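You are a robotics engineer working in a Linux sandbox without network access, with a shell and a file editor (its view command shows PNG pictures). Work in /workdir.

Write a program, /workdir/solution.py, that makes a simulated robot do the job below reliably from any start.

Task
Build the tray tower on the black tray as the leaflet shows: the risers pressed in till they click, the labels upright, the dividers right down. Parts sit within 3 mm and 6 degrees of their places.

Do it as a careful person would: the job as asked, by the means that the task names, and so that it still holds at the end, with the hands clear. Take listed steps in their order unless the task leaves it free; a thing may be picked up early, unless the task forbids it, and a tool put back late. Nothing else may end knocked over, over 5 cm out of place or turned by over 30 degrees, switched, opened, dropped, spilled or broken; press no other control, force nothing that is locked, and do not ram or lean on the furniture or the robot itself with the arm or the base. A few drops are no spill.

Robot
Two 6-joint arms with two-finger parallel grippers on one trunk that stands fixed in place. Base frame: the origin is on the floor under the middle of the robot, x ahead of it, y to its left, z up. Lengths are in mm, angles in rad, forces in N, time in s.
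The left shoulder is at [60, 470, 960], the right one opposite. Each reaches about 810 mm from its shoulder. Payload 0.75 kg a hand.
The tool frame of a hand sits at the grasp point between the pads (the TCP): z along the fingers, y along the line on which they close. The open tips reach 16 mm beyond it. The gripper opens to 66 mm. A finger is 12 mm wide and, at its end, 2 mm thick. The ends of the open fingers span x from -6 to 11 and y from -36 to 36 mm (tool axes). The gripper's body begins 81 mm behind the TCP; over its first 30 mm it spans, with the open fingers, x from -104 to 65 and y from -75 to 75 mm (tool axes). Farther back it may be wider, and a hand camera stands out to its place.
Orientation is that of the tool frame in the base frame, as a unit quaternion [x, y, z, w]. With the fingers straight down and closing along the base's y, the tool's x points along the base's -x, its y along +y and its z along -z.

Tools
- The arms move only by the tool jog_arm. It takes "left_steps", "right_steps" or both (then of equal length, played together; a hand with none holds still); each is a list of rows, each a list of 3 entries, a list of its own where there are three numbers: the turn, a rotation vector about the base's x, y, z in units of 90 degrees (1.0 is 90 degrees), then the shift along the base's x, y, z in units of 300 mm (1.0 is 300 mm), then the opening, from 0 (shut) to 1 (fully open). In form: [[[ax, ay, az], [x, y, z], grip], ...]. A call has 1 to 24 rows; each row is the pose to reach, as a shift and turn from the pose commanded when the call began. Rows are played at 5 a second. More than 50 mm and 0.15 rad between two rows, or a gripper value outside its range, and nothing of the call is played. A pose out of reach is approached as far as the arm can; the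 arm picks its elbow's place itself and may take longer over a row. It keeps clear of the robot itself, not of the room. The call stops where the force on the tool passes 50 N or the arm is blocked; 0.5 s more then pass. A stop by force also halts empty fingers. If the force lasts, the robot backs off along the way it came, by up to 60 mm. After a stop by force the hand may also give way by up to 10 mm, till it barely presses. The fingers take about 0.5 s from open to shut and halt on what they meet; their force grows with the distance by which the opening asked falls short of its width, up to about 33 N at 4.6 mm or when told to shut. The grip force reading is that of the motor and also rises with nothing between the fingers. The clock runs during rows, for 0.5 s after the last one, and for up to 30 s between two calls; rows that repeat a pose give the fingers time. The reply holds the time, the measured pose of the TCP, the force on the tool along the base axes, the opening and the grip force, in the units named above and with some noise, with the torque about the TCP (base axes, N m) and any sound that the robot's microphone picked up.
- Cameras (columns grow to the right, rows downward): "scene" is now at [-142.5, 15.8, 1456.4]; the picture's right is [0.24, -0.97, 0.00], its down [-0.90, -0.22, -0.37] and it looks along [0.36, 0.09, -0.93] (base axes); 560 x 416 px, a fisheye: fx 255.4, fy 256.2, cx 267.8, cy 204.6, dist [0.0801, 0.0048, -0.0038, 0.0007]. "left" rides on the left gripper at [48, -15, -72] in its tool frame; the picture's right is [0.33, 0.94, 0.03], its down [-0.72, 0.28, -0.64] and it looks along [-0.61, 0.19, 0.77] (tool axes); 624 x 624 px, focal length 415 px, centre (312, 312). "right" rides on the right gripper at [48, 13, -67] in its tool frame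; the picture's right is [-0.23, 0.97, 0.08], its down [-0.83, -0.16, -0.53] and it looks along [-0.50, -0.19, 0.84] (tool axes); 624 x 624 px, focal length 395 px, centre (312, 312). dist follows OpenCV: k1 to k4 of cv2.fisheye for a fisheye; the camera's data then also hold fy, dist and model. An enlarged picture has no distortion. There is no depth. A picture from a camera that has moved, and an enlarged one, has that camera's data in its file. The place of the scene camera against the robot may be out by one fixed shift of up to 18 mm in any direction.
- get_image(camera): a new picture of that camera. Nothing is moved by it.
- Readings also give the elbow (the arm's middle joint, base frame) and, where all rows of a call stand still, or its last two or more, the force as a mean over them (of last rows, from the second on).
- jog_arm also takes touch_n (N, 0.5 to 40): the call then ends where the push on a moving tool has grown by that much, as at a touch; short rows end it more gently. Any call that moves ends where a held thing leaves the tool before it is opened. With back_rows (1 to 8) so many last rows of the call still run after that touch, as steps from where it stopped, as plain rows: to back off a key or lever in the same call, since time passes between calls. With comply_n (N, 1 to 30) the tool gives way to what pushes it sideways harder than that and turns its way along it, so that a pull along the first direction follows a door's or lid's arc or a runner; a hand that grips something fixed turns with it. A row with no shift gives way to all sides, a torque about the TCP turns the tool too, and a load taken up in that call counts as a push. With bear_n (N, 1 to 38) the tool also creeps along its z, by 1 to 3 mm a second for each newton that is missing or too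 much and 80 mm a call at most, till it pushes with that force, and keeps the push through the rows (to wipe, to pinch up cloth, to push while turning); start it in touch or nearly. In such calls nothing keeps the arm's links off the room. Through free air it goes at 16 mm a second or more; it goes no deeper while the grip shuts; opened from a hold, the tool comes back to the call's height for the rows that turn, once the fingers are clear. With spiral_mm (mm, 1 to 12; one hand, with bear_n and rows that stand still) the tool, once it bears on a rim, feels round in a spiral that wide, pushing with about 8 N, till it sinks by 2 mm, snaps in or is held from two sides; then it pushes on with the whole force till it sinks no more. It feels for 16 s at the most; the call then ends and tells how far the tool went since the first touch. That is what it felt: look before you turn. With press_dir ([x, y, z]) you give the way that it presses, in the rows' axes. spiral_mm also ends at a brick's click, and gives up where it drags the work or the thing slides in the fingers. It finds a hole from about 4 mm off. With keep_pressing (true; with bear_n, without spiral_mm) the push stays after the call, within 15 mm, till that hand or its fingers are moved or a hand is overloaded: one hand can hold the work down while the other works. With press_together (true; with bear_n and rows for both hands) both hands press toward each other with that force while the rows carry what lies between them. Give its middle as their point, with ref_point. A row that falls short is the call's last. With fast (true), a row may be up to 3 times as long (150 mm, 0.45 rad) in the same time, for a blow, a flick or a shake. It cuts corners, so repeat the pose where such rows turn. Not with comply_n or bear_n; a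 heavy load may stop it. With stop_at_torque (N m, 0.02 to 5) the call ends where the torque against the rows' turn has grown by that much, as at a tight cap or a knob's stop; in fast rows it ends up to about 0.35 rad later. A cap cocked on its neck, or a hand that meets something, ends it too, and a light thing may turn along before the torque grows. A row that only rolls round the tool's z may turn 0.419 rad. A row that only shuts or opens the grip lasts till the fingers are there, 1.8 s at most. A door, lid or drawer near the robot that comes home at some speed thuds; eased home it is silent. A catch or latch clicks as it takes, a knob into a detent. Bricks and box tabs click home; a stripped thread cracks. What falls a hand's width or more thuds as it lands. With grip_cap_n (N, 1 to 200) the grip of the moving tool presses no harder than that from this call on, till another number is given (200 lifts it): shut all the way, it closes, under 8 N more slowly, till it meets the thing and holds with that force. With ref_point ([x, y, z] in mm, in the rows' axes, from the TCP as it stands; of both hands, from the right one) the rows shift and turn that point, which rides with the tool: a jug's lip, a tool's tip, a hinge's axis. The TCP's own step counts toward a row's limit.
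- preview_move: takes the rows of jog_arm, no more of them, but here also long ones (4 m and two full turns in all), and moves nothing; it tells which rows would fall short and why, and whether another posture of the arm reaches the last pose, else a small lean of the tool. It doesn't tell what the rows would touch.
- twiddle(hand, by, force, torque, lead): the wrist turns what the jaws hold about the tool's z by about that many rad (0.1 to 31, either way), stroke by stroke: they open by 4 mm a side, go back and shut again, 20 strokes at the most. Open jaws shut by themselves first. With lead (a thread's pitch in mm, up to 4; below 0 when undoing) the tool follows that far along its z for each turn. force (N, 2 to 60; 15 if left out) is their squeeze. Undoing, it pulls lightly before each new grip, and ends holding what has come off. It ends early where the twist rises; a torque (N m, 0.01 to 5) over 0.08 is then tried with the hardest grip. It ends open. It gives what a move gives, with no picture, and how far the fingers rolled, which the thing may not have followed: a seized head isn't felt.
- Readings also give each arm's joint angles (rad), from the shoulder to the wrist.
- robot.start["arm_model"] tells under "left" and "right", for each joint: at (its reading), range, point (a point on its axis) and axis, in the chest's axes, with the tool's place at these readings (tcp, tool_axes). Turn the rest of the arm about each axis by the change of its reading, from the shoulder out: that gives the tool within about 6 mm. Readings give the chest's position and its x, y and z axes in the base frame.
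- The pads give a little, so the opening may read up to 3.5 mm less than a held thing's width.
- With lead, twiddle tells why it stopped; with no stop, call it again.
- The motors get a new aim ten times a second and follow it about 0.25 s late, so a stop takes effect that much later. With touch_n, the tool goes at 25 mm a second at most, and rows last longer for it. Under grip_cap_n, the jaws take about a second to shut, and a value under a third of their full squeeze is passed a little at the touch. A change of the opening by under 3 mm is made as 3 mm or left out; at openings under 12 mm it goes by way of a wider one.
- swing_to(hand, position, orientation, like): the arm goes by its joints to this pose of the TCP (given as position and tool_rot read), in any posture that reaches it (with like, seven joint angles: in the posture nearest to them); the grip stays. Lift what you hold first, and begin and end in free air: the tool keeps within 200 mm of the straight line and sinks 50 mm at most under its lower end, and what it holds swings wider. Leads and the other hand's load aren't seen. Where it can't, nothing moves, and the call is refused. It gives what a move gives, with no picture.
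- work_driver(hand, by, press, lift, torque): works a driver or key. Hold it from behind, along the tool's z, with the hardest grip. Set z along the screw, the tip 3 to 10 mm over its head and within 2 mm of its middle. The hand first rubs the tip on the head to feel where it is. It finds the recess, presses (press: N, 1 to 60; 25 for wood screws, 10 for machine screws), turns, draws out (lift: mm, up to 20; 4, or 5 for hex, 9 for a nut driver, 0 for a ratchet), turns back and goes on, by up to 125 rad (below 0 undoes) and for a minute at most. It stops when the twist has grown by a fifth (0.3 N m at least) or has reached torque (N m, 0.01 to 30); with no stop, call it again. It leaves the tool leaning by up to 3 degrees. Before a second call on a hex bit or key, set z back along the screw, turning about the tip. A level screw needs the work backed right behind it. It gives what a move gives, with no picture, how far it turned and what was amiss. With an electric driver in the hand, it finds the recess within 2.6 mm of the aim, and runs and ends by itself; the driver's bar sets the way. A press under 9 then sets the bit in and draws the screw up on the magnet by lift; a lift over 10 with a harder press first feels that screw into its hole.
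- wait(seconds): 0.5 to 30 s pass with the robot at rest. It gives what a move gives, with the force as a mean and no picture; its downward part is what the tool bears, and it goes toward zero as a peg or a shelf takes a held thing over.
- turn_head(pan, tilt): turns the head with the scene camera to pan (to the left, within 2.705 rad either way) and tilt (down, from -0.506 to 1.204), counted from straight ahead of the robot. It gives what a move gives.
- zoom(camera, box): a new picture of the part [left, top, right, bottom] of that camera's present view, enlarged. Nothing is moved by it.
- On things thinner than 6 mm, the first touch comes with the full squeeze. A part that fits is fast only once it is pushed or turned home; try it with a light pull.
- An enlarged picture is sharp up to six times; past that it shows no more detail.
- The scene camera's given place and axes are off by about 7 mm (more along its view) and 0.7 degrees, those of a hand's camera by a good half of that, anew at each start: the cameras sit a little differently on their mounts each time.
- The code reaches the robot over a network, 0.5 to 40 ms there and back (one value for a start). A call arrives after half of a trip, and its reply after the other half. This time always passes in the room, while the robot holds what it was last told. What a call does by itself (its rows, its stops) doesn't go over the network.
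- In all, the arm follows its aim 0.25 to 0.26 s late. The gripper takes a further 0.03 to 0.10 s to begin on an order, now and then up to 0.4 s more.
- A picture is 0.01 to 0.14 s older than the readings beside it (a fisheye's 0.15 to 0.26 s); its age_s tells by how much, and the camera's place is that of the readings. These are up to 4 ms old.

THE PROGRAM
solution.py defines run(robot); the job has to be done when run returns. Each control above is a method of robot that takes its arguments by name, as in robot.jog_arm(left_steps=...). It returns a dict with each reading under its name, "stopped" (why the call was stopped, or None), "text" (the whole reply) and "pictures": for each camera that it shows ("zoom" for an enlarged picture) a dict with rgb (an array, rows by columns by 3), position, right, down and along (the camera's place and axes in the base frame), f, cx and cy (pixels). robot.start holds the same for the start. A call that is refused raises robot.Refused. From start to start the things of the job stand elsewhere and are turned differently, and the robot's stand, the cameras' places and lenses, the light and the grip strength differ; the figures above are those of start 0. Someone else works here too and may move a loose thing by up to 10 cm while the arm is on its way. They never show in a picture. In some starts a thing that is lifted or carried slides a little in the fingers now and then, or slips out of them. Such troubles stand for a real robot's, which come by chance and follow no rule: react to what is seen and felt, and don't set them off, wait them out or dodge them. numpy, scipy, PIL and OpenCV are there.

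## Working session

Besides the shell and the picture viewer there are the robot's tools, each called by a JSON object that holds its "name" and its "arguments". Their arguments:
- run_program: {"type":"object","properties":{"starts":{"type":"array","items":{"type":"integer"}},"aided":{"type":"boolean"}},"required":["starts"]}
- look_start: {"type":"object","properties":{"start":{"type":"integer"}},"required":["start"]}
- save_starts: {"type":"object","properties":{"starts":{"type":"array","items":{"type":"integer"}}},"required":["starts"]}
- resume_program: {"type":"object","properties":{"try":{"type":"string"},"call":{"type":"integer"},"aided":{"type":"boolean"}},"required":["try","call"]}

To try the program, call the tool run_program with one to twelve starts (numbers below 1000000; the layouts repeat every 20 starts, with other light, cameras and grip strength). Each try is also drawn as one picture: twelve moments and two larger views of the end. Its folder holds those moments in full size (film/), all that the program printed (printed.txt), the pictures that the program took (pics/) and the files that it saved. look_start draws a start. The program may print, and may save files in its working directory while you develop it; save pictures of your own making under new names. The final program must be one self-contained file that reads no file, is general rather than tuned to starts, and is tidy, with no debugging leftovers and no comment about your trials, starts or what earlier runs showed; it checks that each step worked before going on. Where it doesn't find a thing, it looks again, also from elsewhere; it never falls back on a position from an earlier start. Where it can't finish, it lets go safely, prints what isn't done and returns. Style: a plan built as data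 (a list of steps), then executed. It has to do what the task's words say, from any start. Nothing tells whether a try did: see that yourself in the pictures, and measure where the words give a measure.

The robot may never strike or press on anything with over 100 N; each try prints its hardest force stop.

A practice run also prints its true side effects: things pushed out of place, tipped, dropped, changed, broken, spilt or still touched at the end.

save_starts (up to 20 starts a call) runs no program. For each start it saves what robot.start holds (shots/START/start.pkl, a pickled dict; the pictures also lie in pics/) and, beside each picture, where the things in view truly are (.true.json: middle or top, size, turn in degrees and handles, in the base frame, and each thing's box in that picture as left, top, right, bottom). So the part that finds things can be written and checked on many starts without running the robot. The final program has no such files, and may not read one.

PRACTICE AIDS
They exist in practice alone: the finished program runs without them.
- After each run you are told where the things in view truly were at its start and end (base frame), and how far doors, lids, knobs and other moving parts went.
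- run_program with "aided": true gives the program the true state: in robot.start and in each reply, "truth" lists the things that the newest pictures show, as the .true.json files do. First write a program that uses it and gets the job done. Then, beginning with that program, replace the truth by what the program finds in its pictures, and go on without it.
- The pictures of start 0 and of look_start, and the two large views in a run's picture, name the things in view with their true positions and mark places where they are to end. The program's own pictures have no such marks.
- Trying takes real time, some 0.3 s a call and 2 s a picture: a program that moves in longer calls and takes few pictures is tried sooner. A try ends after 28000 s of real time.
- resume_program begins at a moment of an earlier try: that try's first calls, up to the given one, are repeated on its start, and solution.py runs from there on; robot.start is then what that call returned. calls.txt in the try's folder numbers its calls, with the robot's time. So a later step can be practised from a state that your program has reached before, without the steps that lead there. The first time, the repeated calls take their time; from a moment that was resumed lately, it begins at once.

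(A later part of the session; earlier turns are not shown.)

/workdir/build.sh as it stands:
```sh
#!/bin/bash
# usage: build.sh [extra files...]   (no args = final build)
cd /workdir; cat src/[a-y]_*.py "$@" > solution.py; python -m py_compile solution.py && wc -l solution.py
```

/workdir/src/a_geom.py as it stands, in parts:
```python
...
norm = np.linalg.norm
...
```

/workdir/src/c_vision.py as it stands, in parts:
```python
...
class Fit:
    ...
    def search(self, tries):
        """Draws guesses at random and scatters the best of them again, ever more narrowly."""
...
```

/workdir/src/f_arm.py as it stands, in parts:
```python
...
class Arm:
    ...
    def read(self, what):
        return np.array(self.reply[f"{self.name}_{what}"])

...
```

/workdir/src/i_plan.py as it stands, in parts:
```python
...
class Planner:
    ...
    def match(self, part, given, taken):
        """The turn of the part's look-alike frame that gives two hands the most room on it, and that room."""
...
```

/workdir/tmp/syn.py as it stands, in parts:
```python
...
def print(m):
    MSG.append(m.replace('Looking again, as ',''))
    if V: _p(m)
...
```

View /tmp/a.png

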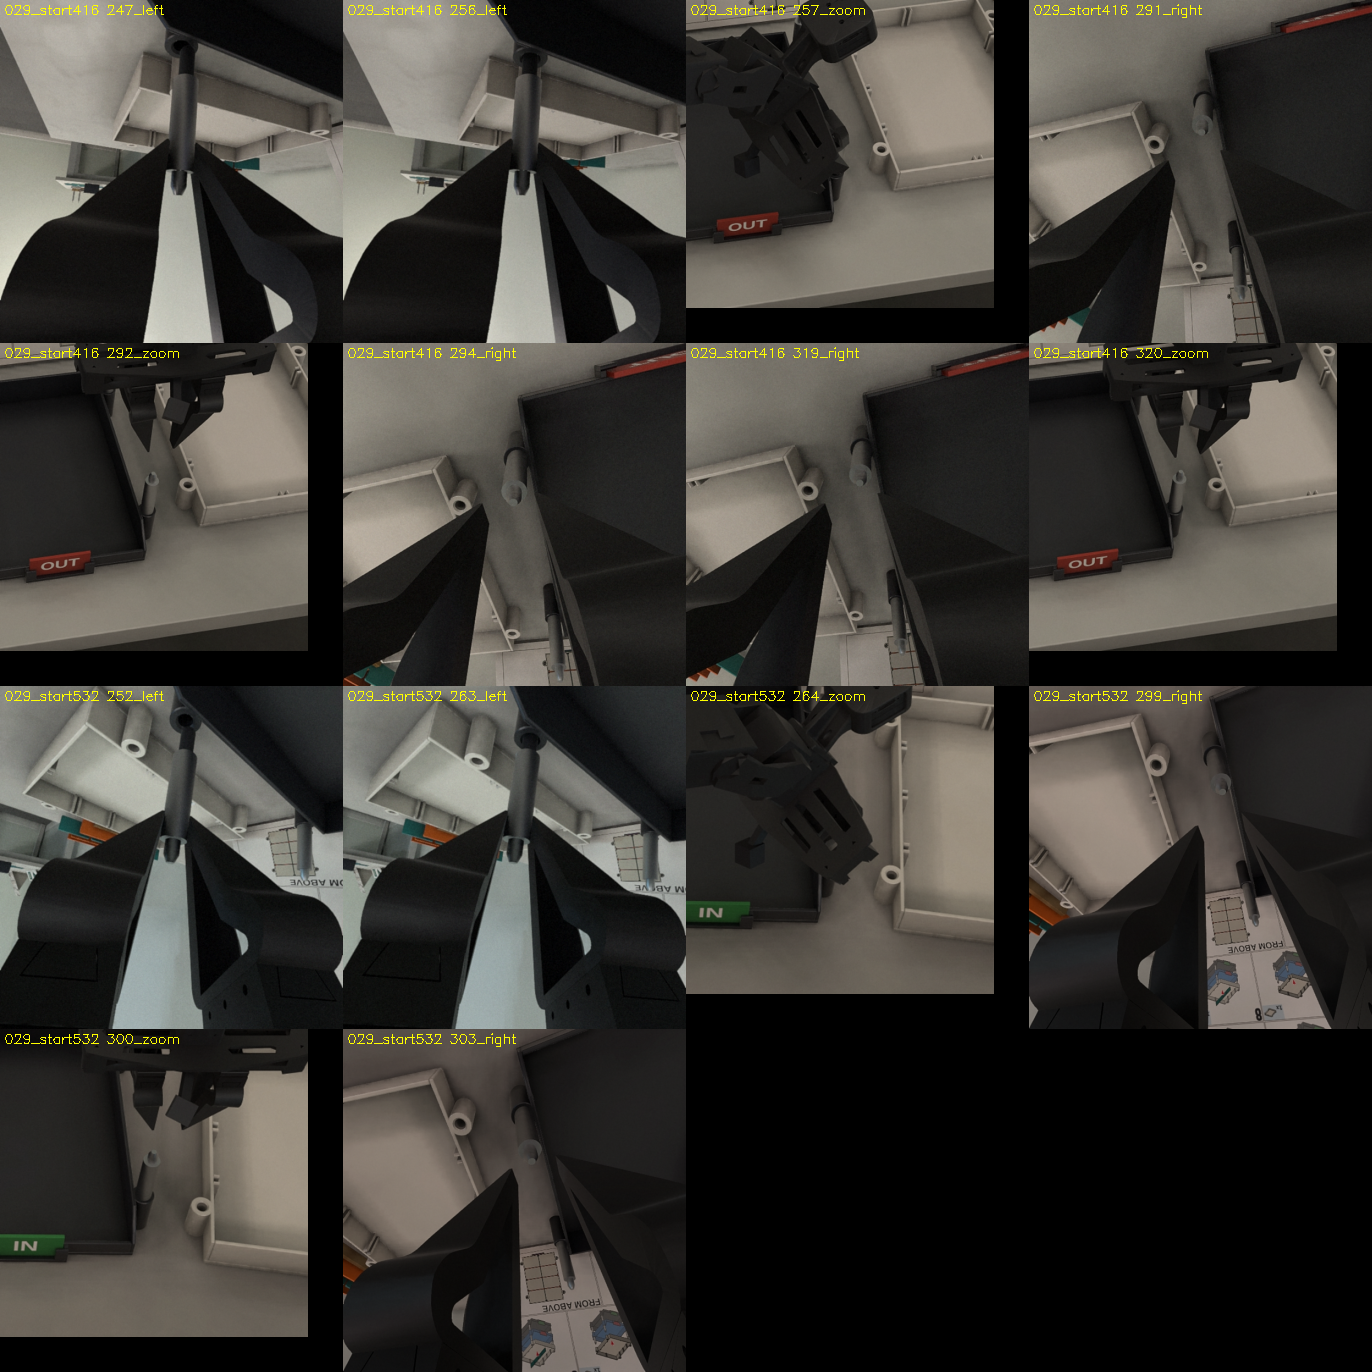

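```bash
cd /workdir; cat > solution.py <<'E'
def run(robot):
    print("\n".join(l for l in robot.start["text"].splitlines() if "right_" not in l and "chest" not in l)[:900])
    print(robot.start["stopped"])
E
```

```text
(no output)
```

{"name": "resume_program", "arguments": {"try": "029_start416", "call": 240}}

```text
start 416: the program ran to its end; ended at 296 s after 0 calls; force stops 0; side effects: tw riser7 is still touched; picture: runs/030_start416/film.png
truly, at the start (base frame, mm): memo tray middle [486.0, -11.0, 775.0], turned -80.0 degrees; memo tray middle [442.0, 226.0, 775.0], turned -85.0 degrees; pen tray middle [552.0, -231.0, 771.0], turned -80.0 degrees; label plate middle [336.0, 450.0, 775.0], turned 137.0 degrees; label plate middle [311.0, 422.0, 775.0], turned 137.0 degrees; long divider middle [665.0, -353.0, 775.0], turned 28.0 degrees; short divider middle [675.0, -372.0, 775.0], turned 28.0 degrees; short divider middle [686.0, -392.0, 775.0], turned 28.0 degrees; short divider middle [696.0, -412.0, 775.0], turned 28.0 degrees; tray riser middle [469.0, 460.0, 799.0], turned 61.0 degrees; tray riser middle [496.0, 485.0, 799.0], turned 125.0 degrees; tray riser middle [524.0, 511.0, 799.0], turned 132.0 degrees; tray riser middle [552.0, 536.0, 799.0], turned 132.0 degrees; tray riser middle [493.0, 434.0, 799.0], turned 164.0 degrees; tray riser middle [520.0, 459.0, 799.0], turned -74.0 degrees; tray riser middle [548.0, 484.0, 799.0], turned 132.0 degrees
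truly, at the end (base frame, mm): memo tray middle [486.0, -11.0, 775.0], turned -80.0 degrees; memo tray middle [442.0, 226.0, 775.0], turned -85.0 degrees; pen tray middle [552.0, -231.0, 771.0], turned -80.0 degrees; label plate middle [379.0, -29.0, 773.0], turned -80.0 degrees; label plate middle [311.0, 422.0, 775.0], turned 138.0 degrees; long divider middle [665.0, -353.0, 775.0], turned 28.0 degrees; short divider middle [675.0, -372.0, 775.0], turned 28.0 degrees; short divider middle [686.0, -392.0, 775.0], turned 28.0 degrees; short divider middle [696.0, -412.0, 775.0], turned 28.0 degrees; tray riser middle [468.0, 459.0, 799.0], turned 62.0 degrees; tray riser middle [495.0, 485.0, 799.0], turned 125.0 degrees; tray riser middle [583.0, -84.0, 812.0], turned 36.0 degrees; tray riser middle [553.0, 90.0, 812.0], turned 93.0 degrees; tray riser middle [492.0, 433.0, 799.0], turned 165.0 degrees; tray riser middle [520.0, 459.0, 799.0], turned -73.0 degrees; tray riser middle [547.0, 484.0, 799.0], turned 133.0 degrees
time_s: 296.5
left_position: [417.1, -106.3, 835.6]
left_tool_rot: [0.533, 0.762, -0.181, 0.319]
left_force: [-5.5, 9.2, 28.7]
left_moment: [-0.38, -0.17, 0.08]
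left_grip_width: 10.5
left_gripper_force: 21.2
left_joint angles: [0.988, 0.881, 0.0, 1.114, 0.239, 0.414, -0.417]
left_elbow: [208.1, 245.1, 1104.9]
left joints allow a turn about the tool's z of: [2.618, -3.491]
head pan, tilt: [0.0, 0.852]
None
```

{"name": "resume_program", "arguments": {"try": "029_start532", "call": 246}}

```text
start 532: the program ran to its end; ended at 313 s after 0 calls; force stops 0; side effects: tw base is still touched; picture: runs/031_start532/film.png
truly, at the start (base frame, mm): memo tray middle [439.0, -52.0, 761.0], turned -91.0 degrees; memo tray middle [417.0, 199.0, 761.0], turned -78.0 degrees; pen tray middle [417.0, -306.0, 757.0], turned -99.0 degrees; label plate middle [343.0, 391.0, 761.0], turned -100.0 degrees; label plate middle [383.0, 384.0, 761.0], turned 80.0 degrees; long divider middle [464.0, -496.0, 761.0], turned 176.0 degrees; short divider middle [465.0, -472.0, 761.0], turned 176.0 degrees; short divider middle [462.0, -521.0, 761.0], turned -4.0 degrees; short divider middle [460.0, -545.0, 761.0], turned -4.0 degrees; tray riser middle [523.0, 393.0, 788.0], turned 37.0 degrees; tray riser middle [564.0, 393.0, 788.0], turned 61.0 degrees; tray riser middle [606.0, 394.0, 788.0], turned -140.0 degrees; tray riser middle [647.0, 394.0, 788.0], turned 91.0 degrees; tray riser middle [524.0, 354.0, 788.0], turned 107.0 degrees; tray riser middle [565.0, 354.0, 788.0], turned 91.0 degrees; tray riser middle [606.0, 355.0, 788.0], turned 91.0 degrees
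truly, at the end (base frame, mm): memo tray middle [438.0, -49.0, 761.0], turned -91.0 degrees; memo tray middle [417.0, 199.0, 761.0], turned -78.0 degrees; pen tray middle [417.0, -306.0, 757.0], turned -99.0 degrees; label plate middle [318.0, -46.0, 759.0], turned 89.0 degrees; label plate middle [383.0, 384.0, 761.0], turned 80.0 degrees; long divider middle [464.0, -496.0, 761.0], turned 176.0 degrees; short divider middle [465.0, -472.0, 761.0], turned 176.0 degrees; short divider middle [462.0, -521.0, 761.0], turned -4.0 degrees; short divider middle [460.0, -545.0, 761.0], turned -4.0 degrees; tray riser middle [523.0, 393.0, 788.0], turned 37.0 degrees; tray riser middle [564.0, 393.0, 788.0], turned 61.0 degrees; tray riser middle [352.0, -144.0, 802.0], turned 85.0 degrees; tray riser middle [527.0, -148.0, 802.0], turned -120.0 degrees; tray riser middle [524.0, 354.0, 788.0], turned 107.0 degrees; tray riser middle [565.0, 354.0, 788.0], turned 91.0 degrees; tray riser middle [606.0, 355.0, 788.0], turned 91.0 degrees
time_s: 312.8
left_position: [350.0, -133.1, 824.7]
left_tool_rot: [0.434, 0.841, -0.192, 0.262]
left_force: [-3.0, 4.5, 18.7]
left_moment: [-0.31, -0.1, -0.11]
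left_grip_width: 13.2
left_gripper_force: 23.5
left_joint angles: [1.126, 0.895, 0.0, 1.084, -0.019, 0.504, 0.185]
left_elbow: [176.8, 225.0, 1101.1]
left joints allow a turn about the tool's z of: [3.142, -2.793]
head pan, tilt: [-0.002, 0.852]
heard: snap
None
```

```bash
cd /workdir; cp solution.py tmp/probe.py; ./build.sh; cmp solution.py bak/final_027.py && echo restored
```

```text
2368 solution.py
restored
```

```bash
cd /workdir; cp tmp/probe.py solution.py
```

```text
(no output)
```

{"name": "resume_program", "arguments": {"try": "029_start416", "call": 241}}

```text
start 416: the program ran to its end; ended at 298 s after 0 calls; force stops 0; side effects: the hand isn't clear of tw base; picture: runs/032_start416/film.png
truly, at the start (base frame, mm): memo tray middle [486.0, -11.0, 775.0], turned -80.0 degrees; memo tray middle [442.0, 226.0, 775.0], turned -85.0 degrees; pen tray middle [552.0, -231.0, 771.0], turned -80.0 degrees; label plate middle [336.0, 450.0, 775.0], turned 137.0 degrees; label plate middle [311.0, 422.0, 775.0], turned 137.0 degrees; long divider middle [665.0, -353.0, 775.0], turned 28.0 degrees; short divider middle [675.0, -372.0, 775.0], turned 28.0 degrees; short divider middle [686.0, -392.0, 775.0], turned 28.0 degrees; short divider middle [696.0, -412.0, 775.0], turned 28.0 degrees; tray riser middle [469.0, 460.0, 799.0], turned 61.0 degrees; tray riser middle [496.0, 485.0, 799.0], turned 125.0 degrees; tray riser middle [524.0, 511.0, 799.0], turned 132.0 degrees; tray riser middle [552.0, 536.0, 799.0], turned 132.0 degrees; tray riser middle [493.0, 434.0, 799.0], turned 164.0 degrees; tray riser middle [520.0, 459.0, 799.0], turned -74.0 degrees; tray riser middle [548.0, 484.0, 799.0], turned 132.0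 degrees
truly, at the end (base frame, mm): memo tray middle [486.0, -12.0, 775.0], turned -80.0 degrees; memo tray middle [442.0, 226.0, 775.0], turned -85.0 degrees; pen tray middle [552.0, -231.0, 771.0], turned -80.0 degrees; label plate middle [311.0, 422.0, 775.0], turned 138.0 degrees; long divider middle [665.0, -353.0, 775.0], turned 28.0 degrees; short divider middle [675.0, -372.0, 775.0], turned 28.0 degrees; short divider middle [686.0, -392.0, 775.0], turned 28.0 degrees; short divider middle [696.0, -412.0, 775.0], turned 28.0 degrees; tray riser middle [426.0, -113.0, 812.0], turned -158.0 degrees; leaflet middle [740.0, 81.0, 897.0], turned -80.0 degrees; divider holder middle [681.0, -382.0, 763.0], turned -62.0 degrees
time_s: 297.9
left_position: [404.5, -86.1, 770.9]
left_tool_rot: [0.548, 0.778, -0.158, 0.261]
left_force: [3.7, -5.7, 0.0]
left_moment: [0.16, 0.04, -0.06]
left_grip_width: 0.0
left_gripper_force: 16.7
left_joint angles: [0.984, 0.958, 0.0, 1.138, 0.237, 0.442, -0.426]
left_elbow: [215.1, 237.1, 1083.9]
left joints allow a turn about the tool's z of: [2.618, -3.491]
head pan, tilt: [0.0, 0.852]
heard: snap
stopped in row 2 (left hand): the held thing left the tool; the commanded pose is now the measured one
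stopped in row 2 (left hand): the held thing left the tool; the commanded pose is now the measured one
```

{"name": "resume_program", "arguments": {"try": "029_start532", "call": 247}}

```text
start 532: the program ran to its end; ended at 314 s after 0 calls; force stops 0; side effects: tw base is still touched; picture: runs/033_start532/film.png
truly, at the start (base frame, mm): memo tray middle [439.0, -52.0, 761.0], turned -91.0 degrees; memo tray middle [417.0, 199.0, 761.0], turned -78.0 degrees; pen tray middle [417.0, -306.0, 757.0], turned -99.0 degrees; label plate middle [343.0, 391.0, 761.0], turned -100.0 degrees; label plate middle [383.0, 384.0, 761.0], turned 80.0 degrees; long divider middle [464.0, -496.0, 761.0], turned 176.0 degrees; short divider middle [465.0, -472.0, 761.0], turned 176.0 degrees; short divider middle [462.0, -521.0, 761.0], turned -4.0 degrees; short divider middle [460.0, -545.0, 761.0], turned -4.0 degrees; tray riser middle [523.0, 393.0, 788.0], turned 37.0 degrees; tray riser middle [564.0, 393.0, 788.0], turned 61.0 degrees; tray riser middle [606.0, 394.0, 788.0], turned -140.0 degrees; tray riser middle [647.0, 394.0, 788.0], turned 91.0 degrees; tray riser middle [524.0, 354.0, 788.0], turned 107.0 degrees; tray riser middle [565.0, 354.0, 788.0], turned 91.0 degrees; tray riser middle [606.0, 355.0, 788.0], turned 91.0 degrees
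truly, at the end (base frame, mm): memo tray middle [438.0, -49.0, 761.0], turned -91.0 degrees; memo tray middle [417.0, 199.0, 761.0], turned -78.0 degrees; pen tray middle [417.0, -306.0, 757.0], turned -99.0 degrees; label plate middle [318.0, -47.0, 759.0], turned 89.0 degrees; long divider middle [464.0, -496.0, 761.0], turned 176.0 degrees; short divider middle [465.0, -472.0, 761.0], turned 176.0 degrees; short divider middle [462.0, -521.0, 761.0], turned -4.0 degrees; short divider middle [460.0, -545.0, 761.0], turned -4.0 degrees; tray riser middle [523.0, 393.0, 788.0], turned 37.0 degrees; tray riser middle [564.0, 393.0, 788.0], turned 61.0 degrees; tray riser middle [353.0, -145.0, 802.0], turned 85.0 degrees; tray riser middle [528.0, -148.0, 802.0], turned -119.0 degrees; tray riser middle [524.0, 354.0, 788.0], turned 107.0 degrees; tray riser middle [565.0, 354.0, 788.0], turned 91.0 degrees; tray riser middle [606.0, 355.0, 788.0], turned 91.0 degrees; tray riser middle [531.0, 46.0, 802.0], turned 4.0 degrees
time_s: 313.9
left_position: [345.6, -126.3, 803.3]
left_tool_rot: [0.437, 0.847, -0.179, 0.246]
left_force: [-0.5, 1.9, 3.2]
left_moment: [0.14, -0.04, -0.04]
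left_grip_width: 0.0
left_gripper_force: 18.5
left_joint angles: [1.127, 0.918, 0.0, 1.096, -0.024, 0.51, 0.192]
left_elbow: [177.8, 222.0, 1095.1]
left joints allow a turn about the tool's z of: [3.142, -2.793]
head pan, tilt: [-0.002, 0.852]
stopped in row 2 (left hand): the held thing left the tool; the commanded pose is now the measured one
stopped in row 2 (left hand): the held thing left the tool; the commanded pose is now the measured one
```

```bash
cd /workdir; ./build.sh; cmp solution.py bak/final_027.py && echo restored; grep -n "def braced" -B2 -A16 solution.py; grep -n "def riser_grasps" -A22 solution.py; grep -n "STICTION =\|STIFFNESS =" solution.py; cat src/z_dev.py | head -70
```

```text
2368 solution.py
restored
671-        return pose(rotation, point), np.array(points), np.array(axes)
672-
673:    def braced(self, angles):
674-        """The pose to command so that the arm sags into these angles under its own weight."""
675-        tool, points, axes = self.forward(angles)
676-        levers = np.diff([*points[1:4], tool[:3, 3]], axis=0)
677-        return self.forward(angles + np.cross(axes, self.SAG @ levers)[:, 2])[0]
678-
679-    def jacobian(self, angles):
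680-        tool, points, axes = self.forward(angles)
681-        return np.c_[np.cross(axes, tool[:3, 3] - points), axes].T
682-
683-    def inverse(self, tool):
684-        """Joint angles with the elbow up, for a pose or an array of them; out of reach, those of the straight arm."""
685-        x, y, z = np.moveaxis(tool[..., :3, 3] - self.hand * tool[..., :3, 2] - self.shoulder, -1, 0)
686-        upper, square = norm(self.upper), x * x + y * y + z * z
687-        bend = np.arccos(np.clip((square - upper ** 2 - self.forearm ** 2) / (2 * upper * self.forearm), -1, 1))
688-        lift = np.arctan2(self.forearm * np.sin(bend), upper + self.forearm * np.cos(bend))
689-        swing, shoulder, elbow = np.arctan2(y, x), np.arctan2(np.hypot(x, y), z) - lift - self.crank, bend + self.crank
1259:def riser_grasps():
1260-    """High or low on the body; the widest tilts are for a riser that lies."""
1261-    return [Grasp((0, 0, z), tilt, flip, 2 * RISER_RADIUS, cost) for z, cost, widest in ((57, 0, 98), (28, 0.4, 126))
1262-            for tilt, flip in product([*range(0, 70, 7), *range(70, widest + 1, 14)], (0, 1))]
1263-
1264-
1265-def riser_makeshifts():
1266-    return [Makeshift((0, 0, z), tilt, flip, 2 * RISER_RADIUS, 3, turn(Y, -np.pi / 2), TIP_PINCH)
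1267-            for z, tilt, flip in product((24, 58), range(-60, 61, 15), (0, 1))]
1268-
1269-
1270-def pin_grasps():
1271-    """On a riser's upper pin, with the fingers' lowest corner just over the shoulder."""
1272-    return [Grasp((tilt / 8 - 5, 0, UPPER_SHOULDER + 2.7), tilt, flip, 2 * PIN_RADIUS, pad=corner)
1273-            for tilt, (flip, corner) in product(range(0, 71, 7), enumerate([(8, 0, 15.8), (-2.1, 0, 15.4)]))]
1274-
1275-
1276-class Kind:
1277-    """A part looks the same in so many turns about z, and its foot is entry over its place when it meets its seat.
1278-
1279-    The forces are those with which it is set on the seat's rim, pushed in, and pressed home by one of the presses.
1280-    It is put in by one of the grasps; the makeshifts only serve to pick it up for the other hand.
1281-    In its holder its foot is raised over the table, and sunk so deep in the holder.
975:    STICTION = np.array([2.2, 13.5, 7.0, 1.7, 3.0, 2.2]) / 1000     # how far a joint trails its aim
976:    STIFFNESS = np.array([89.0, 210.0, 370.0, 80.0, 90.0, 35.0]) * 1000

# ======================= DEV =======================
import pickle, time, os, traceback
np.set_printoptions(precision=2,suppress=True,linewidth=220)
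LOG=open('log.txt','w')
def log(*a): print(*a,file=LOG,flush=True)
class Spy:
    def __init__(s,r): s.r=r; s.start=r.start; s.Refused=r.Refused; s.truth=r.start.get('truth'); s.n=0; s.t=0
    def __getattr__(s,k):
        def f(**a):
            s.n+=1; o=getattr(s.r,k)(**a)
            if o.get('pictures') and o.get('truth'): s.truth=o['truth']
            s.t=o.get('time_s',s.t)
            if k not in('zoom','get_image'):
                extra=[l for l in o['text'].split('\n') if not l.startswith(('left_','right_','chest','head ','time','left joints','right joints','stops so far'))]
                if o['stopped'] or any('played' not in l or 'ound' in l for l in extra): log('   !',s.n,s.t,k,o['stopped'],extra)
            return o
        return f
def overlay(s,k=1.5,gam=0.7,text=''):
    im=np.uint8(255*(s.view.rgb[:,:,::-1]/255.)**gam); k=k*624/im.shape[0]
    im=cv2.resize(im,None,fx=k,fy=k,interpolation=cv2.INTER_CUBIC)
    for p,f,o in zip(s.pixels,s.found,s.outline):
        cv2.circle(im,tuple(np.int32(((p+.5)*k-.5)*16)),14,((0,255,0) if o else (0,255,255)) if f else (0,0,255),-1,cv2.LINE_AA,4)
    cv2.putText(im,text,(4,20),0,0.7,(255,0,255),2)
    return im
NL=[0]
def dump(world,shots,tag,things=()):
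    NL[0]+=1; name=f'L{NL[0]:03d}_{tag}'; N=world.nodes
    st=[{k:(N.index(v) if isinstance(v,Node) else v) for k,v in vars(n).items() if k not in('world','shape','chain','kind') and not (isinstance(v,(list,tuple)) and any(isinstance(u,Node) for u in v))}|{'cls':type(n).__name__,'sid':SID(n.shape),'solids':[c for c,_ in n.shape.solids] if n.shape and n.shape.material=='' else None} for n in N]
    sh=[dict(png=cv2.imencode('.png',v.rgb)[1],f=v.focal,centre=v.centre,stated=v.stated,cam=N.index(c)) for v,c in shots]
    pickle.dump(dict(scale=world.scale,cov=np.float32(world.covariance),nodes=st,shots=sh,things=[N.index(t) for t in things],truth=SPY[0].truth),open(name+'.pkl','wb'))
    return name
def SID(s): return None if s is None else (s.material,len(s.solids),tuple(s.low.round(0)),tuple(s.high.round(0)),len(s.edges))
SPY=[None]
_init=Look.__init__; LAST=[]
def _look(self,world,shots,things,*a,**k): _init(self,world,shots,things,*a,**k); LAST.append(self); del LAST[:-30]
Look.__init__=_look
_observe=observe
def observe(world,shots,things,*a,**k):
    name=dump(world,shots,things[0].name.replace(' ','_'),things); t=time.time(); LAST.clear()
    ok=_observe(world,shots,things,*a,**k); l=[l for l in LAST if l.things is things][-1]
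    txt=' '.join(f'{t.name[:3]}:{l.tally(t)[0]:.0f}/{l.tally(t)[1]:.2f}' for t in things)
    log('  ',name[:4],SPY[0].n,f'|x|={norm(LAST[0].fit.x):.1f}',txt,'WIDE'*(l is not LAST[1]),'FAILED' if ok else '',f'{time.time()-t:.1f}s')
    if l.fit.sights: cv2.imwrite(f'{name}.jpg',np.hstack([cv2.resize(overlay(s,1.25,text=name+' '+txt),(780,780)) for s in l.fit.sights]))
    return ok

MOV=[]
_send=Arm.send
def _s(self,aims,**k):
    q0,a0=self.angles.copy(),self.aim.copy(); _send(self,aims,**k)
    MOV.append(dict(n=SPY[0].n,h=self.name,q0=q0,a0=a0,a1=aims[-1],q1=self.angles.copy(),rows=len(aims),F=self.read('force'),M=self.read('moment'),qr=self.read('joint angles')[Chain.MOVING]*self.chain.signs))
Arm.send=_s

_find=Bench.find
def _f(s,t):
    t0=time.time(); ok=_find(s,t); log('    find',t.name,ok,t.middle().round(),f'lean {lean_of(t.frame())/DEG:.0f} {time.time()-t0:.1f}s'); return ok
Bench.find=_f
_ff=Bench.find_anyhow
def _f2(s,t,spot):
    t0=time.time(); name=dump(s.world,s.tiles,'hunt',[t]); _ff(s,t,spot); ok=t.parent is not None; log('    fallen',name[:4],t.name,ok,*([t.middle().round(),tru(t)] if ok else []),f'{time.time()-t0:.1f}s'); return ok
Bench.find_anyhow=_f2
_ld=Bench.leads
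def _l2(s,t,r,n):
    if n!=3: return _ld(s,t,r,n)
    t0=time.time(); name=dump(s.world,s.tiles,'leads',[t]); o=_ld(s,t,r,n); log('    leads',name[:4],t.name,*np.round(o),f'{time.time()-t0:.1f}s'); return o
Bench.leads=_l2
def tru(t):
    T=SPY[0].truth
    if not T or not isinstance(t,Thing): return ''
    key={'black tray':'tray','blue tray':'tray','pen tray':'pen'}.get(t.name,t.name.split()[-1]); c=[u for u in T if key in u['name']]
```

```bash
cd /workdir; for s in 416 532; do echo $s; sed -n '256,350p' runs/029_start$s/calls.txt | awk '{printf "%s:%s%s ", $1,$2,substr($4,1,1)}'; echo; done; sed -n '70,140p' src/z_dev.py; grep -n -m1 -B22 -A6 "snap" runs/026_start356/log.txt | cut -c1-200
```

```text
416
256:320.1j 257:321.7j 258:321.7g 259:321.7z 260:323.4j 261:323.4g 262:323.4z 263:324.7j 264:325.8j 265:326.8j 266:327.9j 267:329.2j 268:330.1j 269:331.1j 270:331.8j 271:332.9j 272:333.7j 273:334.4j 274:335.5j 275:336.3j 276:337.0j 277:337.9j 278:338.6j 279:339.4j 280:340.1j 281:340.7j 282:341.4j 283:343.2j 284:345.3j 285:345.3g 286:345.4z 287:347.0j 288:347.0g 289:347.0z 290:348.7j 291:348.7g 292:348.8z 293:350.0j 294:351.1j 295:352.1j 296:353.2j 297:354.5j 298:355.5j 299:356.2j 300:356.9j 301:357.7j 302:358.4j 303:359.3j 304:360.1j 305:360.8j 306:361.5j 307:362.2j 308:363.0j 309:363.7j 310:365.0j 311:365.7j 312:367.4j 313:369.6j 314:369.6g 315:369.6z 316:371.3j 317:371.3g 318:371.3z 319:373.2j 320:373.2g 321:373.3z 322:374.5j 323:375.9j 324:376.6j 325:377.3j 326:378.1j 327:378.8j 328:379.5j 329:380.2j 330:381.0j 331:381.7j 332:382.4j 333:383.2j 334:383.9j 335:384.6j 336:385.9j 337:386.6j 338:388.3j 339:390.5j 340:390.5g 341:390.5z 342:396.5j 343:398.1j 344:402.5j 345:402.5g 346:402.6z 347:404.2j 348:404.2g 349:404.2z 350:405.5j 
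532
256:329.1z 257:329.3z 258:329.5z 259:329.8z 260:329.9z 261:330.5z 262:336.2j 263:337.2j 264:337.2g 265:337.3z 266:338.3j 267:339.9j 268:339.9g 269:340.0z 270:341.2j 271:342.4j 272:343.3j 273:344.6j 274:345.8j 275:346.6j 276:347.6j 277:348.3j 278:349.0j 279:349.8j 280:350.5j 281:351.4j 282:352.2j 283:353.1j 284:353.9j 285:354.6j 286:355.4j 287:356.5j 288:357.2j 289:358.6j 290:360.5j 291:360.5g 292:360.6z 293:362.3j 294:362.3g 295:362.4z 296:364.2j 297:364.3g 298:364.3z 299:365.6j 300:366.6j 301:367.9j 302:368.6j 303:369.8j 304:370.5j 305:371.3j 306:372.0j 307:372.7j 308:373.5j 309:374.4j 310:375.2j 311:375.9j 312:376.6j 313:377.4j 314:378.3j 315:379.1j 316:380.4j 317:381.8j 318:383.7j 319:383.8g 320:383.8z 321:385.5j 322:385.6g 323:385.6z 324:387.5j 325:387.5g 326:387.6z 327:388.9j 328:390.2j 329:390.9j 330:391.7j 331:392.4j 332:393.2j 333:393.9j 334:394.7j 335:395.4j 336:396.1j 337:396.9j 338:397.6j 339:398.4j 340:399.1j 341:399.8j 342:400.6j 343:401.9j 344:403.5j 345:405.4j 346:405.4g 347:405.5z 348:411.5j 349:412.5j 350:417.5j 
    key={'black tray':'tray','blue tray':'tray','pen tray':'pen'}.get(t.name,t.name.split()[-1]); c=[u for u in T if key in u['name']]
    if not c: return ''
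    u=min(c,key=lambda u:norm(u['centre']-t.middle()))
    return f"[{t.name} true {np.array(u['centre'])} yaw {u['yaw']} tilt {u['tilt']} est-true {(t.middle()-u['centre']).round(1)} lean {lean_of(t.frame())/DEG:.1f}]"
def gs(h):
    R=h.grasp.rotation; return f"{h.arm.name[0]}{np.arctan2(R[0,2],-R[2,2])/DEG:.0f}{'f' if R[1,1]<0 else ''}@{h.grasp.point.round()}"
def desc(a):
    return a.name if isinstance(a,(Thing,Arm,Kind)) else gs(a) if isinstance(a,Hold) else a.kind.name+str(a.local[:3,3]) if isinstance(a,Step) else ''
def trace(cls,name,after=None):
    f=getattr(cls,name)
    def g(self,*a,**k):
        if not after: log('=' if name=='do' else '>',SPY[0].n,SPY[0].t,f'r{time.time()-T0:.0f}',name,*filter(None,map(desc,a)))
        try: return f(self,*a,**k)
        finally:
            if after: after(self,*a)
    setattr(cls,name,g)
T0=time.time()
for n in('pick','hand_over','put','let_go','press_home','calibrate','hunt','lay_down','drag'): trace(Worker,n)
for n in('do','recover'): trace(Builder,n)
trace(Worker,'see',lambda s,arms,things:log('     ',tru(things[0])))
trace(Arm,'grip',lambda a,o:log('    grip',o,'w',a.read('grip_width'),a.read('gripper_force')))
trace(Arm,'bear',lambda a,T,st,F:log('    bear',SPY[0].n,f'{F:.0f}N','off',(carry(a.hand.frame(),PINCH)-carry(PT[0],PINCH)).round(1),'F',a.read('force'),'CLICK'*a.clicked))
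PT=[pose()]; _press=Arm.press
def _p(s,T,*a,**k): PT[0]=T; return _press(s,T,*a,**k)
Arm.press=_p
trace(Seat,'has_entered',lambda s,p:log('    misfit',s.misfit(p,(0,0,0)).round(1),'rise',round(s.rise(p),1),'lean',round(lean_of(p.frame())/DEG,1)))
_dg=Planner.dragging
def _dg2(s,p):
    o=_dg(s,p); log('    dragplan',p.middle().round(),*([o[0].name,o[1][:3,2],o[2][-1].round()] if o else []))
    if o: PT[0]=o[1]
    return o
Planner.dragging=_dg2
_print=print
def print(*a,**k):
    _print(*a,**k)
    if not k:
        log('PRINT',SPY[0].n,*a)
        if SPY[0].truth: pickle.dump(SPY[0].truth,open(f'truth{SPY[0].n}.pkl','wb'))
_run=run
def run(robot):
    SPY[0]=Spy(robot)
    try: _run(SPY[0])
    except Exception: log(traceback.format_exc()); _print(traceback.format_exc()[-90:])
    pickle.dump(MOV,open('moves.pkl','wb'))
    _print('calls',SPY[0].n,'real',round(time.time()-T0))
92-   L025 128 |x|=1.3 ris:667/0.90 bla:1604/0.95   0.5s
93-      
94-    bear 132 0N off [ 0.8 -0.8  9.5] F [-7.9 -3.4  1.8] 
95-    bear 133 1N off [ 0.6  0.4 10.8] F [-10.2  -4.2   2.5] 
96-    bear 134 3N off [-1.  -0.4  5.6] F [1.6 0.  1.9] 
97-    bear 135 2N off [ 0.6 -0.4  3.8] F [-6.7 -3.   2.8] 
98-    bear 136 3N off [ 0.2 -0.   1.1] F [-9.  -3.4  4.7] 
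99-    bear 137 4N off [0.1 0.1 0.7] F [-8.5 -3.4  5.1] 
100-   L026 140 |x|=0.9 ris:624/0.87 bla:1529/0.90   0.3s
101-      
102-    misfit [-0.1  0.  12.3] rise 12.3 lean 0.2
103-    bear 141 0N off [ 0.7  0.3 14.1] F [-9.1 -4.   2.5] 
104-    bear 142 2N off [ 1.1  0.2 12.7] F [-1.9 -1.2  3.3] 
105-    bear 143 5N off [ 1.1  0.2 12.7] F [-1.9  0.3  4.1] 
106-    bear 144 7N off [ 0.8  0.  12.2] F [3.8 1.2 5.6] 
107-    bear 145 10N off [ 0.6 -0.1 11.3] F [-2.9  0.   9.6] 
108-    bear 146 10N off [ 0.5 -0.2 10.8] F [-3.  -0.3 11.7] 
109-    bear 147 13N off [-0.5 -1.1  5.9] F [-2.6 -0.4 11.1] 
110-    bear 148 11N off [-0.1 -0.9  5.1] F [-4.7 -4.5 15.6] 
111-    bear 149 13N off [ 0.  -0.8  4.8] F [-0.9 -2.2 17.4] 
112-    bear 150 16N off [ 0.3 -0.6  4.5] F [-9.1 -5.3 20.4] 
113-    bear 151 20N off [ 0.4 -0.6  4.1] F [-11.4  -7.1  24.5] 
114:   ! 152 209.7 jog_arm None ['heard: snap']
115-    bear 152 23N off [ 0.3 -0.5 -0.4] F [-6.7 -3.8 27.1] CLICK
116-> 153 211.3 r234 let_go right riser
117-    grip 26.1 w 25.6 0.1
118-   L027 157 |x|=1.6 ris:461/0.94 bla:2011/0.91   0.3s
119-      
120-    misfit [ 0.1 -0.1 -0.3] rise -0.3 lean 0.2
```

```bash
cd /workdir; cat > tmp/t50.py <<'E'
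import re,glob,numpy as np,sys
rows=[]
for f in sorted(sum([glob.glob(f'/workdir/runs/{r}_start*/log.txt') for r in sys.argv[1:]],[])):
    L=open(f).read().split('\n'); grasp='';mode='';gf=0;bears=[];kind=''
    for l in L:
        if l.startswith('='): kind=l.split(' do ')[1][:5]
        m=re.search(r'(pick|hand_over) riser (?:.*\] )?([lr]-?\d+f?)@\[(.*)\]\s*$',l)
        if m: grasp=(m[2],float(m[3].split()[-1]))
        if ' put ' in l: mode='put'
        if ' press_home ' in l: mode='pin'
        m=re.match(r'\s+grip 0 w (\S+) (\S+)',l)
        if m: gf=float(m[2])
        if 'misfit' in l: bears=[]
        m=re.match(r'\s+bear \d+ (\d+)N off \[(.*?)\] F \[(.*?)\] ?(CLICK)?',l)
        if m: bears.append((int(m[1]),np.array(m[2].split(),float),np.array(m[3].split(),float),bool(m[4])))
        if 'let_go' in l and kind=='riser' and bears:
            b=bears[-1]
            rows.append(dict(f=f.split('/')[-2],mode=mode,g=grasp,gf=gf,N=max(x[0] for x in bears),z=b[1][2],side=np.hypot(*b[1][:2]),Fz=max(x[2][2] for x in bears),Fn=max(np.linalg.norm(x[2]) for x in bears),click=b[3]))
for mode in('put','pin'):
    R=[r for r in rows if r['mode']==mode]
    print(mode,len(R),'clicks',sum(r['click'] for r in R))
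    for k in('N','Fz','Fn','z','side','gf'): print('  ',k,np.percentile([r[k] for r in R if r['click']],[0,2,10,50,90,98,100]).round(1))
print('slides / no clicks')
for r in rows:
    if r['z']<-5 or not r['click'] : print(r['f'],r['mode'],r['g'],'grip',r['gf'],'N',r['N'],'Fz',r['Fz'],'z',r['z'],'side',round(r['side'],1),'CLICK'*r['click'])
E
python tmp/t50.py 023 024 025 026
```

```text
put 256 clicks 239
   N [ 1.   3.8  5.  14.  24.  28.  28. ]
   Fz [ 5.5  7.1  8.6 17.  27.  31.2 36.3]
   Fn [ 7.3  9.2 12.3 18.6 28.1 33.1 37.7]
   z [-19.5  -5.5  -1.6  -0.5   0.3   0.6   1.5]
   side [0.1 0.1 0.2 0.6 1.2 2.  5. ]
   gf [21.5 22.  25.8 32.6 33.3 33.6 33.9]
pin 18 clicks 17
   N [ 1.   1.3  5.  10.  22.  22.  22. ]
   Fz [ 8.   9.  11.9 17.9 22.3 29.2 32.4]
   Fn [12.6 12.8 13.2 19.7 23.1 29.9 32.8]
   z [-4.2 -3.9 -3.3 -1.6 -0.   0.5  0.6]
   side [0.  0.1 0.3 0.7 1.1 1.4 1.5]
   gf [21.9 23.5 28.7 32.6 33.4 33.4 33.4]
slides / no clicks
023_start302 put ('l56', 57.0) grip 32.6 N 28 Fz 16.8 z 4.0 side 1.6 
023_start306 put ('l14', 57.0) grip 22.0 N 28 Fz 32.9 z -0.9 side 0.8 
023_start307 put ('r56f', 28.0) grip 30.5 N 28 Fz 34.7 z 0.9 side 0.9 
024_start308 put ('r63f', 28.0) grip 32.7 N 28 Fz 38.4 z 2.3 side 2.3 
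024_start311 put ('l70', 57.0) grip 33.2 N 28 Fz 14.9 z 3.5 side 1.7 
024_start312 put ('l28', 57.0) grip 33.2 N 11 Fz 14.3 z -5.4 side 0.5 
024_start312 put ('l28', 57.0) grip 32.9 N 13 Fz 15.6 z -7.8 side 1.7 
024_start312 put ('l0f', 57.0) grip 33.1 N 13 Fz 14.1 z -5.9 side 1.7 
024_start312 put ('l35', 57.0) grip 33.0 N 10 Fz 15.5 z -5.4 side 0.8 
024_start314 put ('l35', 57.0) grip 33.0 N 27 Fz 27.1 z -19.5 side 5.0 CLICK
024_start315 put ('l35', 57.0) grip 31.1 N 28 Fz 28.0 z 2.5 side 0.5 
025_start319 put ('l28', 57.0) grip 23.2 N 22 Fz 24.6 z -13.6 side 3.7 CLICK
025_start323 put ('l28', 57.0) grip 31.4 N 28 Fz 30.3 z 2.0 side 0.7 
025_start326 put ('l14', 57.0) grip 32.9 N 18 Fz 23.7 z -5.3 side 1.3 CLICK
025_start326 put ('l0f', 57.0) grip 33.2 N 19 Fz 24.6 z -3.3 side 0.5 
025_start326 put ('l56', 57.0) grip 32.9 N 28 Fz 28.6 z -15.1 side 2.3 CLICK
025_start326 put ('l21', 57.0) grip 33.3 N 21 Fz 23.7 z -6.3 side 0.5 CLICK
025_start326 put ('l35', 57.0) grip 33.4 N 28 Fz 30.3 z 2.4 side 0.9 
025_start326 put ('r14', 57.0) grip 33.0 N 19 Fz 24.3 z -5.9 side 0.4 
025_start330 put ('l35', 57.0) grip 30.2 N 26 Fz 25.1 z -7.1 side 4.2 
025_start330 pin ('l35', 57.0) grip 29.8 N 5 Fz 7.7 z -3.0 side 0.7 
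026_start344 put ('l63', 57.0) grip 33.0 N 10 Fz 14.4 z -3.3 side 0.4 
026_start352 put ('l0f', 57.0) grip 27.1 N 14 Fz 16.9 z -7.2 side 0.2 CLICK
026_start352 put ('l7', 57.0) grip 27.3 N 12 Fz 18.5 z -4.9 side 0.6 
```

```bash
cd /workdir; sed -n '1295,1352p' solution.py; grep -n "def lose" -A12 solution.py; grep -n "def pressing" -A16 solution.py; grep -n "HOVER =\|HOVER," solution.py | head -3; grep -ln "def check_hold\|def put(self, arm" src/*
```

```text
BLACK_TRAY, BLUE_TRAY = (
    Kind(f"{colour} tray", memo_tray(colour), 1, RISER_LENGTH - UPPER_SHOULDER, (7, 8, 14),
         tray_grasps([2], WALL), tray_grasps([-60, 60], WALL), tray_makeshifts(WALL)) for colour in ("black", "blue"))
PEN_TRAY = Kind("pen tray", pen_tray(), 2, RISER_LENGTH - UPPER_SHOULDER, (7, 8, 14),
                tray_grasps([0], WALL + 5.15), tray_grasps([-28, 28], WALL), tray_makeshifts(WALL + 5.15))
LABELS = [Kind(f"{colour} label", plate(colour, 60), 2, 14.5, (4, 5, 7), plate_grasps([0, -18, 18]),
               plate_grasps([0]), plate_makeshifts([-22, -12, 12, 22]), 6, 8) for colour in ("green", "red")]
LONG_DIVIDER = Kind("long divider", plate("teal", 228.5, NOTCHES, (0, 14)), 2, PLATE_HEIGHT, (4, 6, 12),
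                    plate_grasps([-14, 14, -40, 40]), plate_grasps([-80, -28, 28, 80]),
                    plate_makeshifts([-104, -72, -20, 20, 72, 104]), 5, 9)
SHORT_DIVIDER = Kind("short divider", plate("orange", 168.5, [0], (14, PLATE_HEIGHT)), 2, PLATE_HEIGHT, (4, 6, 12),
                     plate_grasps([-16, 16, -36, 36]), plate_grasps([-55, -20, 20, 55]),
                     plate_makeshifts([-76, -48, -20, 20, 48, 76]), 5, 9)
RISER = Kind("riser", riser(), 24, LOWER_SHOULDER, (6, 28, 34),
             riser_grasps(), pin_grasps(), riser_makeshifts(), RACK_FLOOR, 17)
RACK = Kind("rack", block(160, 66, RACK_HEIGHT), 2)

TRAYS = [BLUE_TRAY, BLACK_TRAY, PEN_TRAY]
KIT = [*TRAYS, LONG_DIVIDER, *[SHORT_DIVIDER] * 3, *LABELS, RACK, *[RISER] * 8]
HOLDERS = [Kind("divider holder", block(130, 92.3, 15.1), 2), Kind("label holder", block(71.2, 71.2, 14), 4)]


class Seat(namedtuple("Seat", "base local")):
    """A part's place on a tray or the table."""

    def frame(self):
        return self.base.frame() @ pose(self.local[:3, :3], self.local[:3, 3] * self.base.scale)

    def with_base(self, part):
        return [part] + [self.base] * isinstance(self.base, Thing)

    def nearest(self, part):
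        """The place, in that one of the part's look-alike turns which is nearest to its present one."""
        return max(self.frame() @ part.kind.turns, key=lambda frame: frame[:3, 0] @ part.frame()[:3, 0])

    def misfit(self, part, points):
        return carry(part.sized(), points) - carry(part.sized(self.nearest(part)), points)

    def rise(self, part):
        return self.misfit(part, part.shape.corners)[:, 2].max()

    def has_entered(self, part):
        aside = norm(self.misfit(part, (0, 0, 0))[:2])
        return self.rise(part) < part.kind.entry - 4 + part.kind.dip / 2 and aside < 3.5

    def is_home(self, part, presses):
        """Whether a part is right down; the more presses it has had, the more a small rise is put down to the eye."""
        if part.kind is RISER:
            return part.clicked or presses > 2 and self.rise(part) < 0.8
        return self.rise(part) < 1 + 0.4 * presses

    def keep(self, part):
        part.attach(self.base, all_round(0.3, 0.3 / part.shape.radius / DEG))
        part.fitted = True


806:    def lose(self, misses=0):
807-        self.misses += misses
808-        self.put(None, self.frame(), doubt())
809-
810-    def was_seen(self):
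811-        return self.frame()[:3, 3].any()
812-
813-    def is_elusive(self):
814-        """Whether it has fallen or been missed twice running, so that only a close look can be trusted."""
815-        return self.misses >= 2
816-
817-    def lies(self):
818-        return lean_of(self.frame()) > 1
1846:    def pressing(self, part, seat):
1847-        """The best hold and stance for pressing a part home, near where it stands highest."""
1848-        room, best = self.still_room(), (np.inf, None, None)
1849-        turns = part.kind.turns if part.kind is RISER else part.kind.turns[:1]
1850-        costs = {grasp: grasp.cost - seat.misfit(part, grasp.point)[2] / 2 for grasp in part.kind.presses}
1851-        for grasp, arm in product(sorted(costs, key=costs.get), self.arms):
1852-            if costs[grasp] < best[0]:
1853-                stance = room.stance(Hold(arm, grasp), part, part.frame(), turns)
1854-                if costs[grasp] + stance.cost < best[0]:
1855-                    best = costs[grasp] + stance.cost, Hold(arm, grasp), stance
1856-        if best[1] is None:
1857-            raise Trouble(f"no hand can press the {part.name}")
1858-        return best[1:]
1859-
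1860-    def match(self, part, given, taken):
1861-        """The turn of the part's look-alike frame that gives two hands the most room on it, and that room."""
1862-        key = (given, taken)
1702:HOVER = 45.0
src/f_arm.py
src/j_work.py
```

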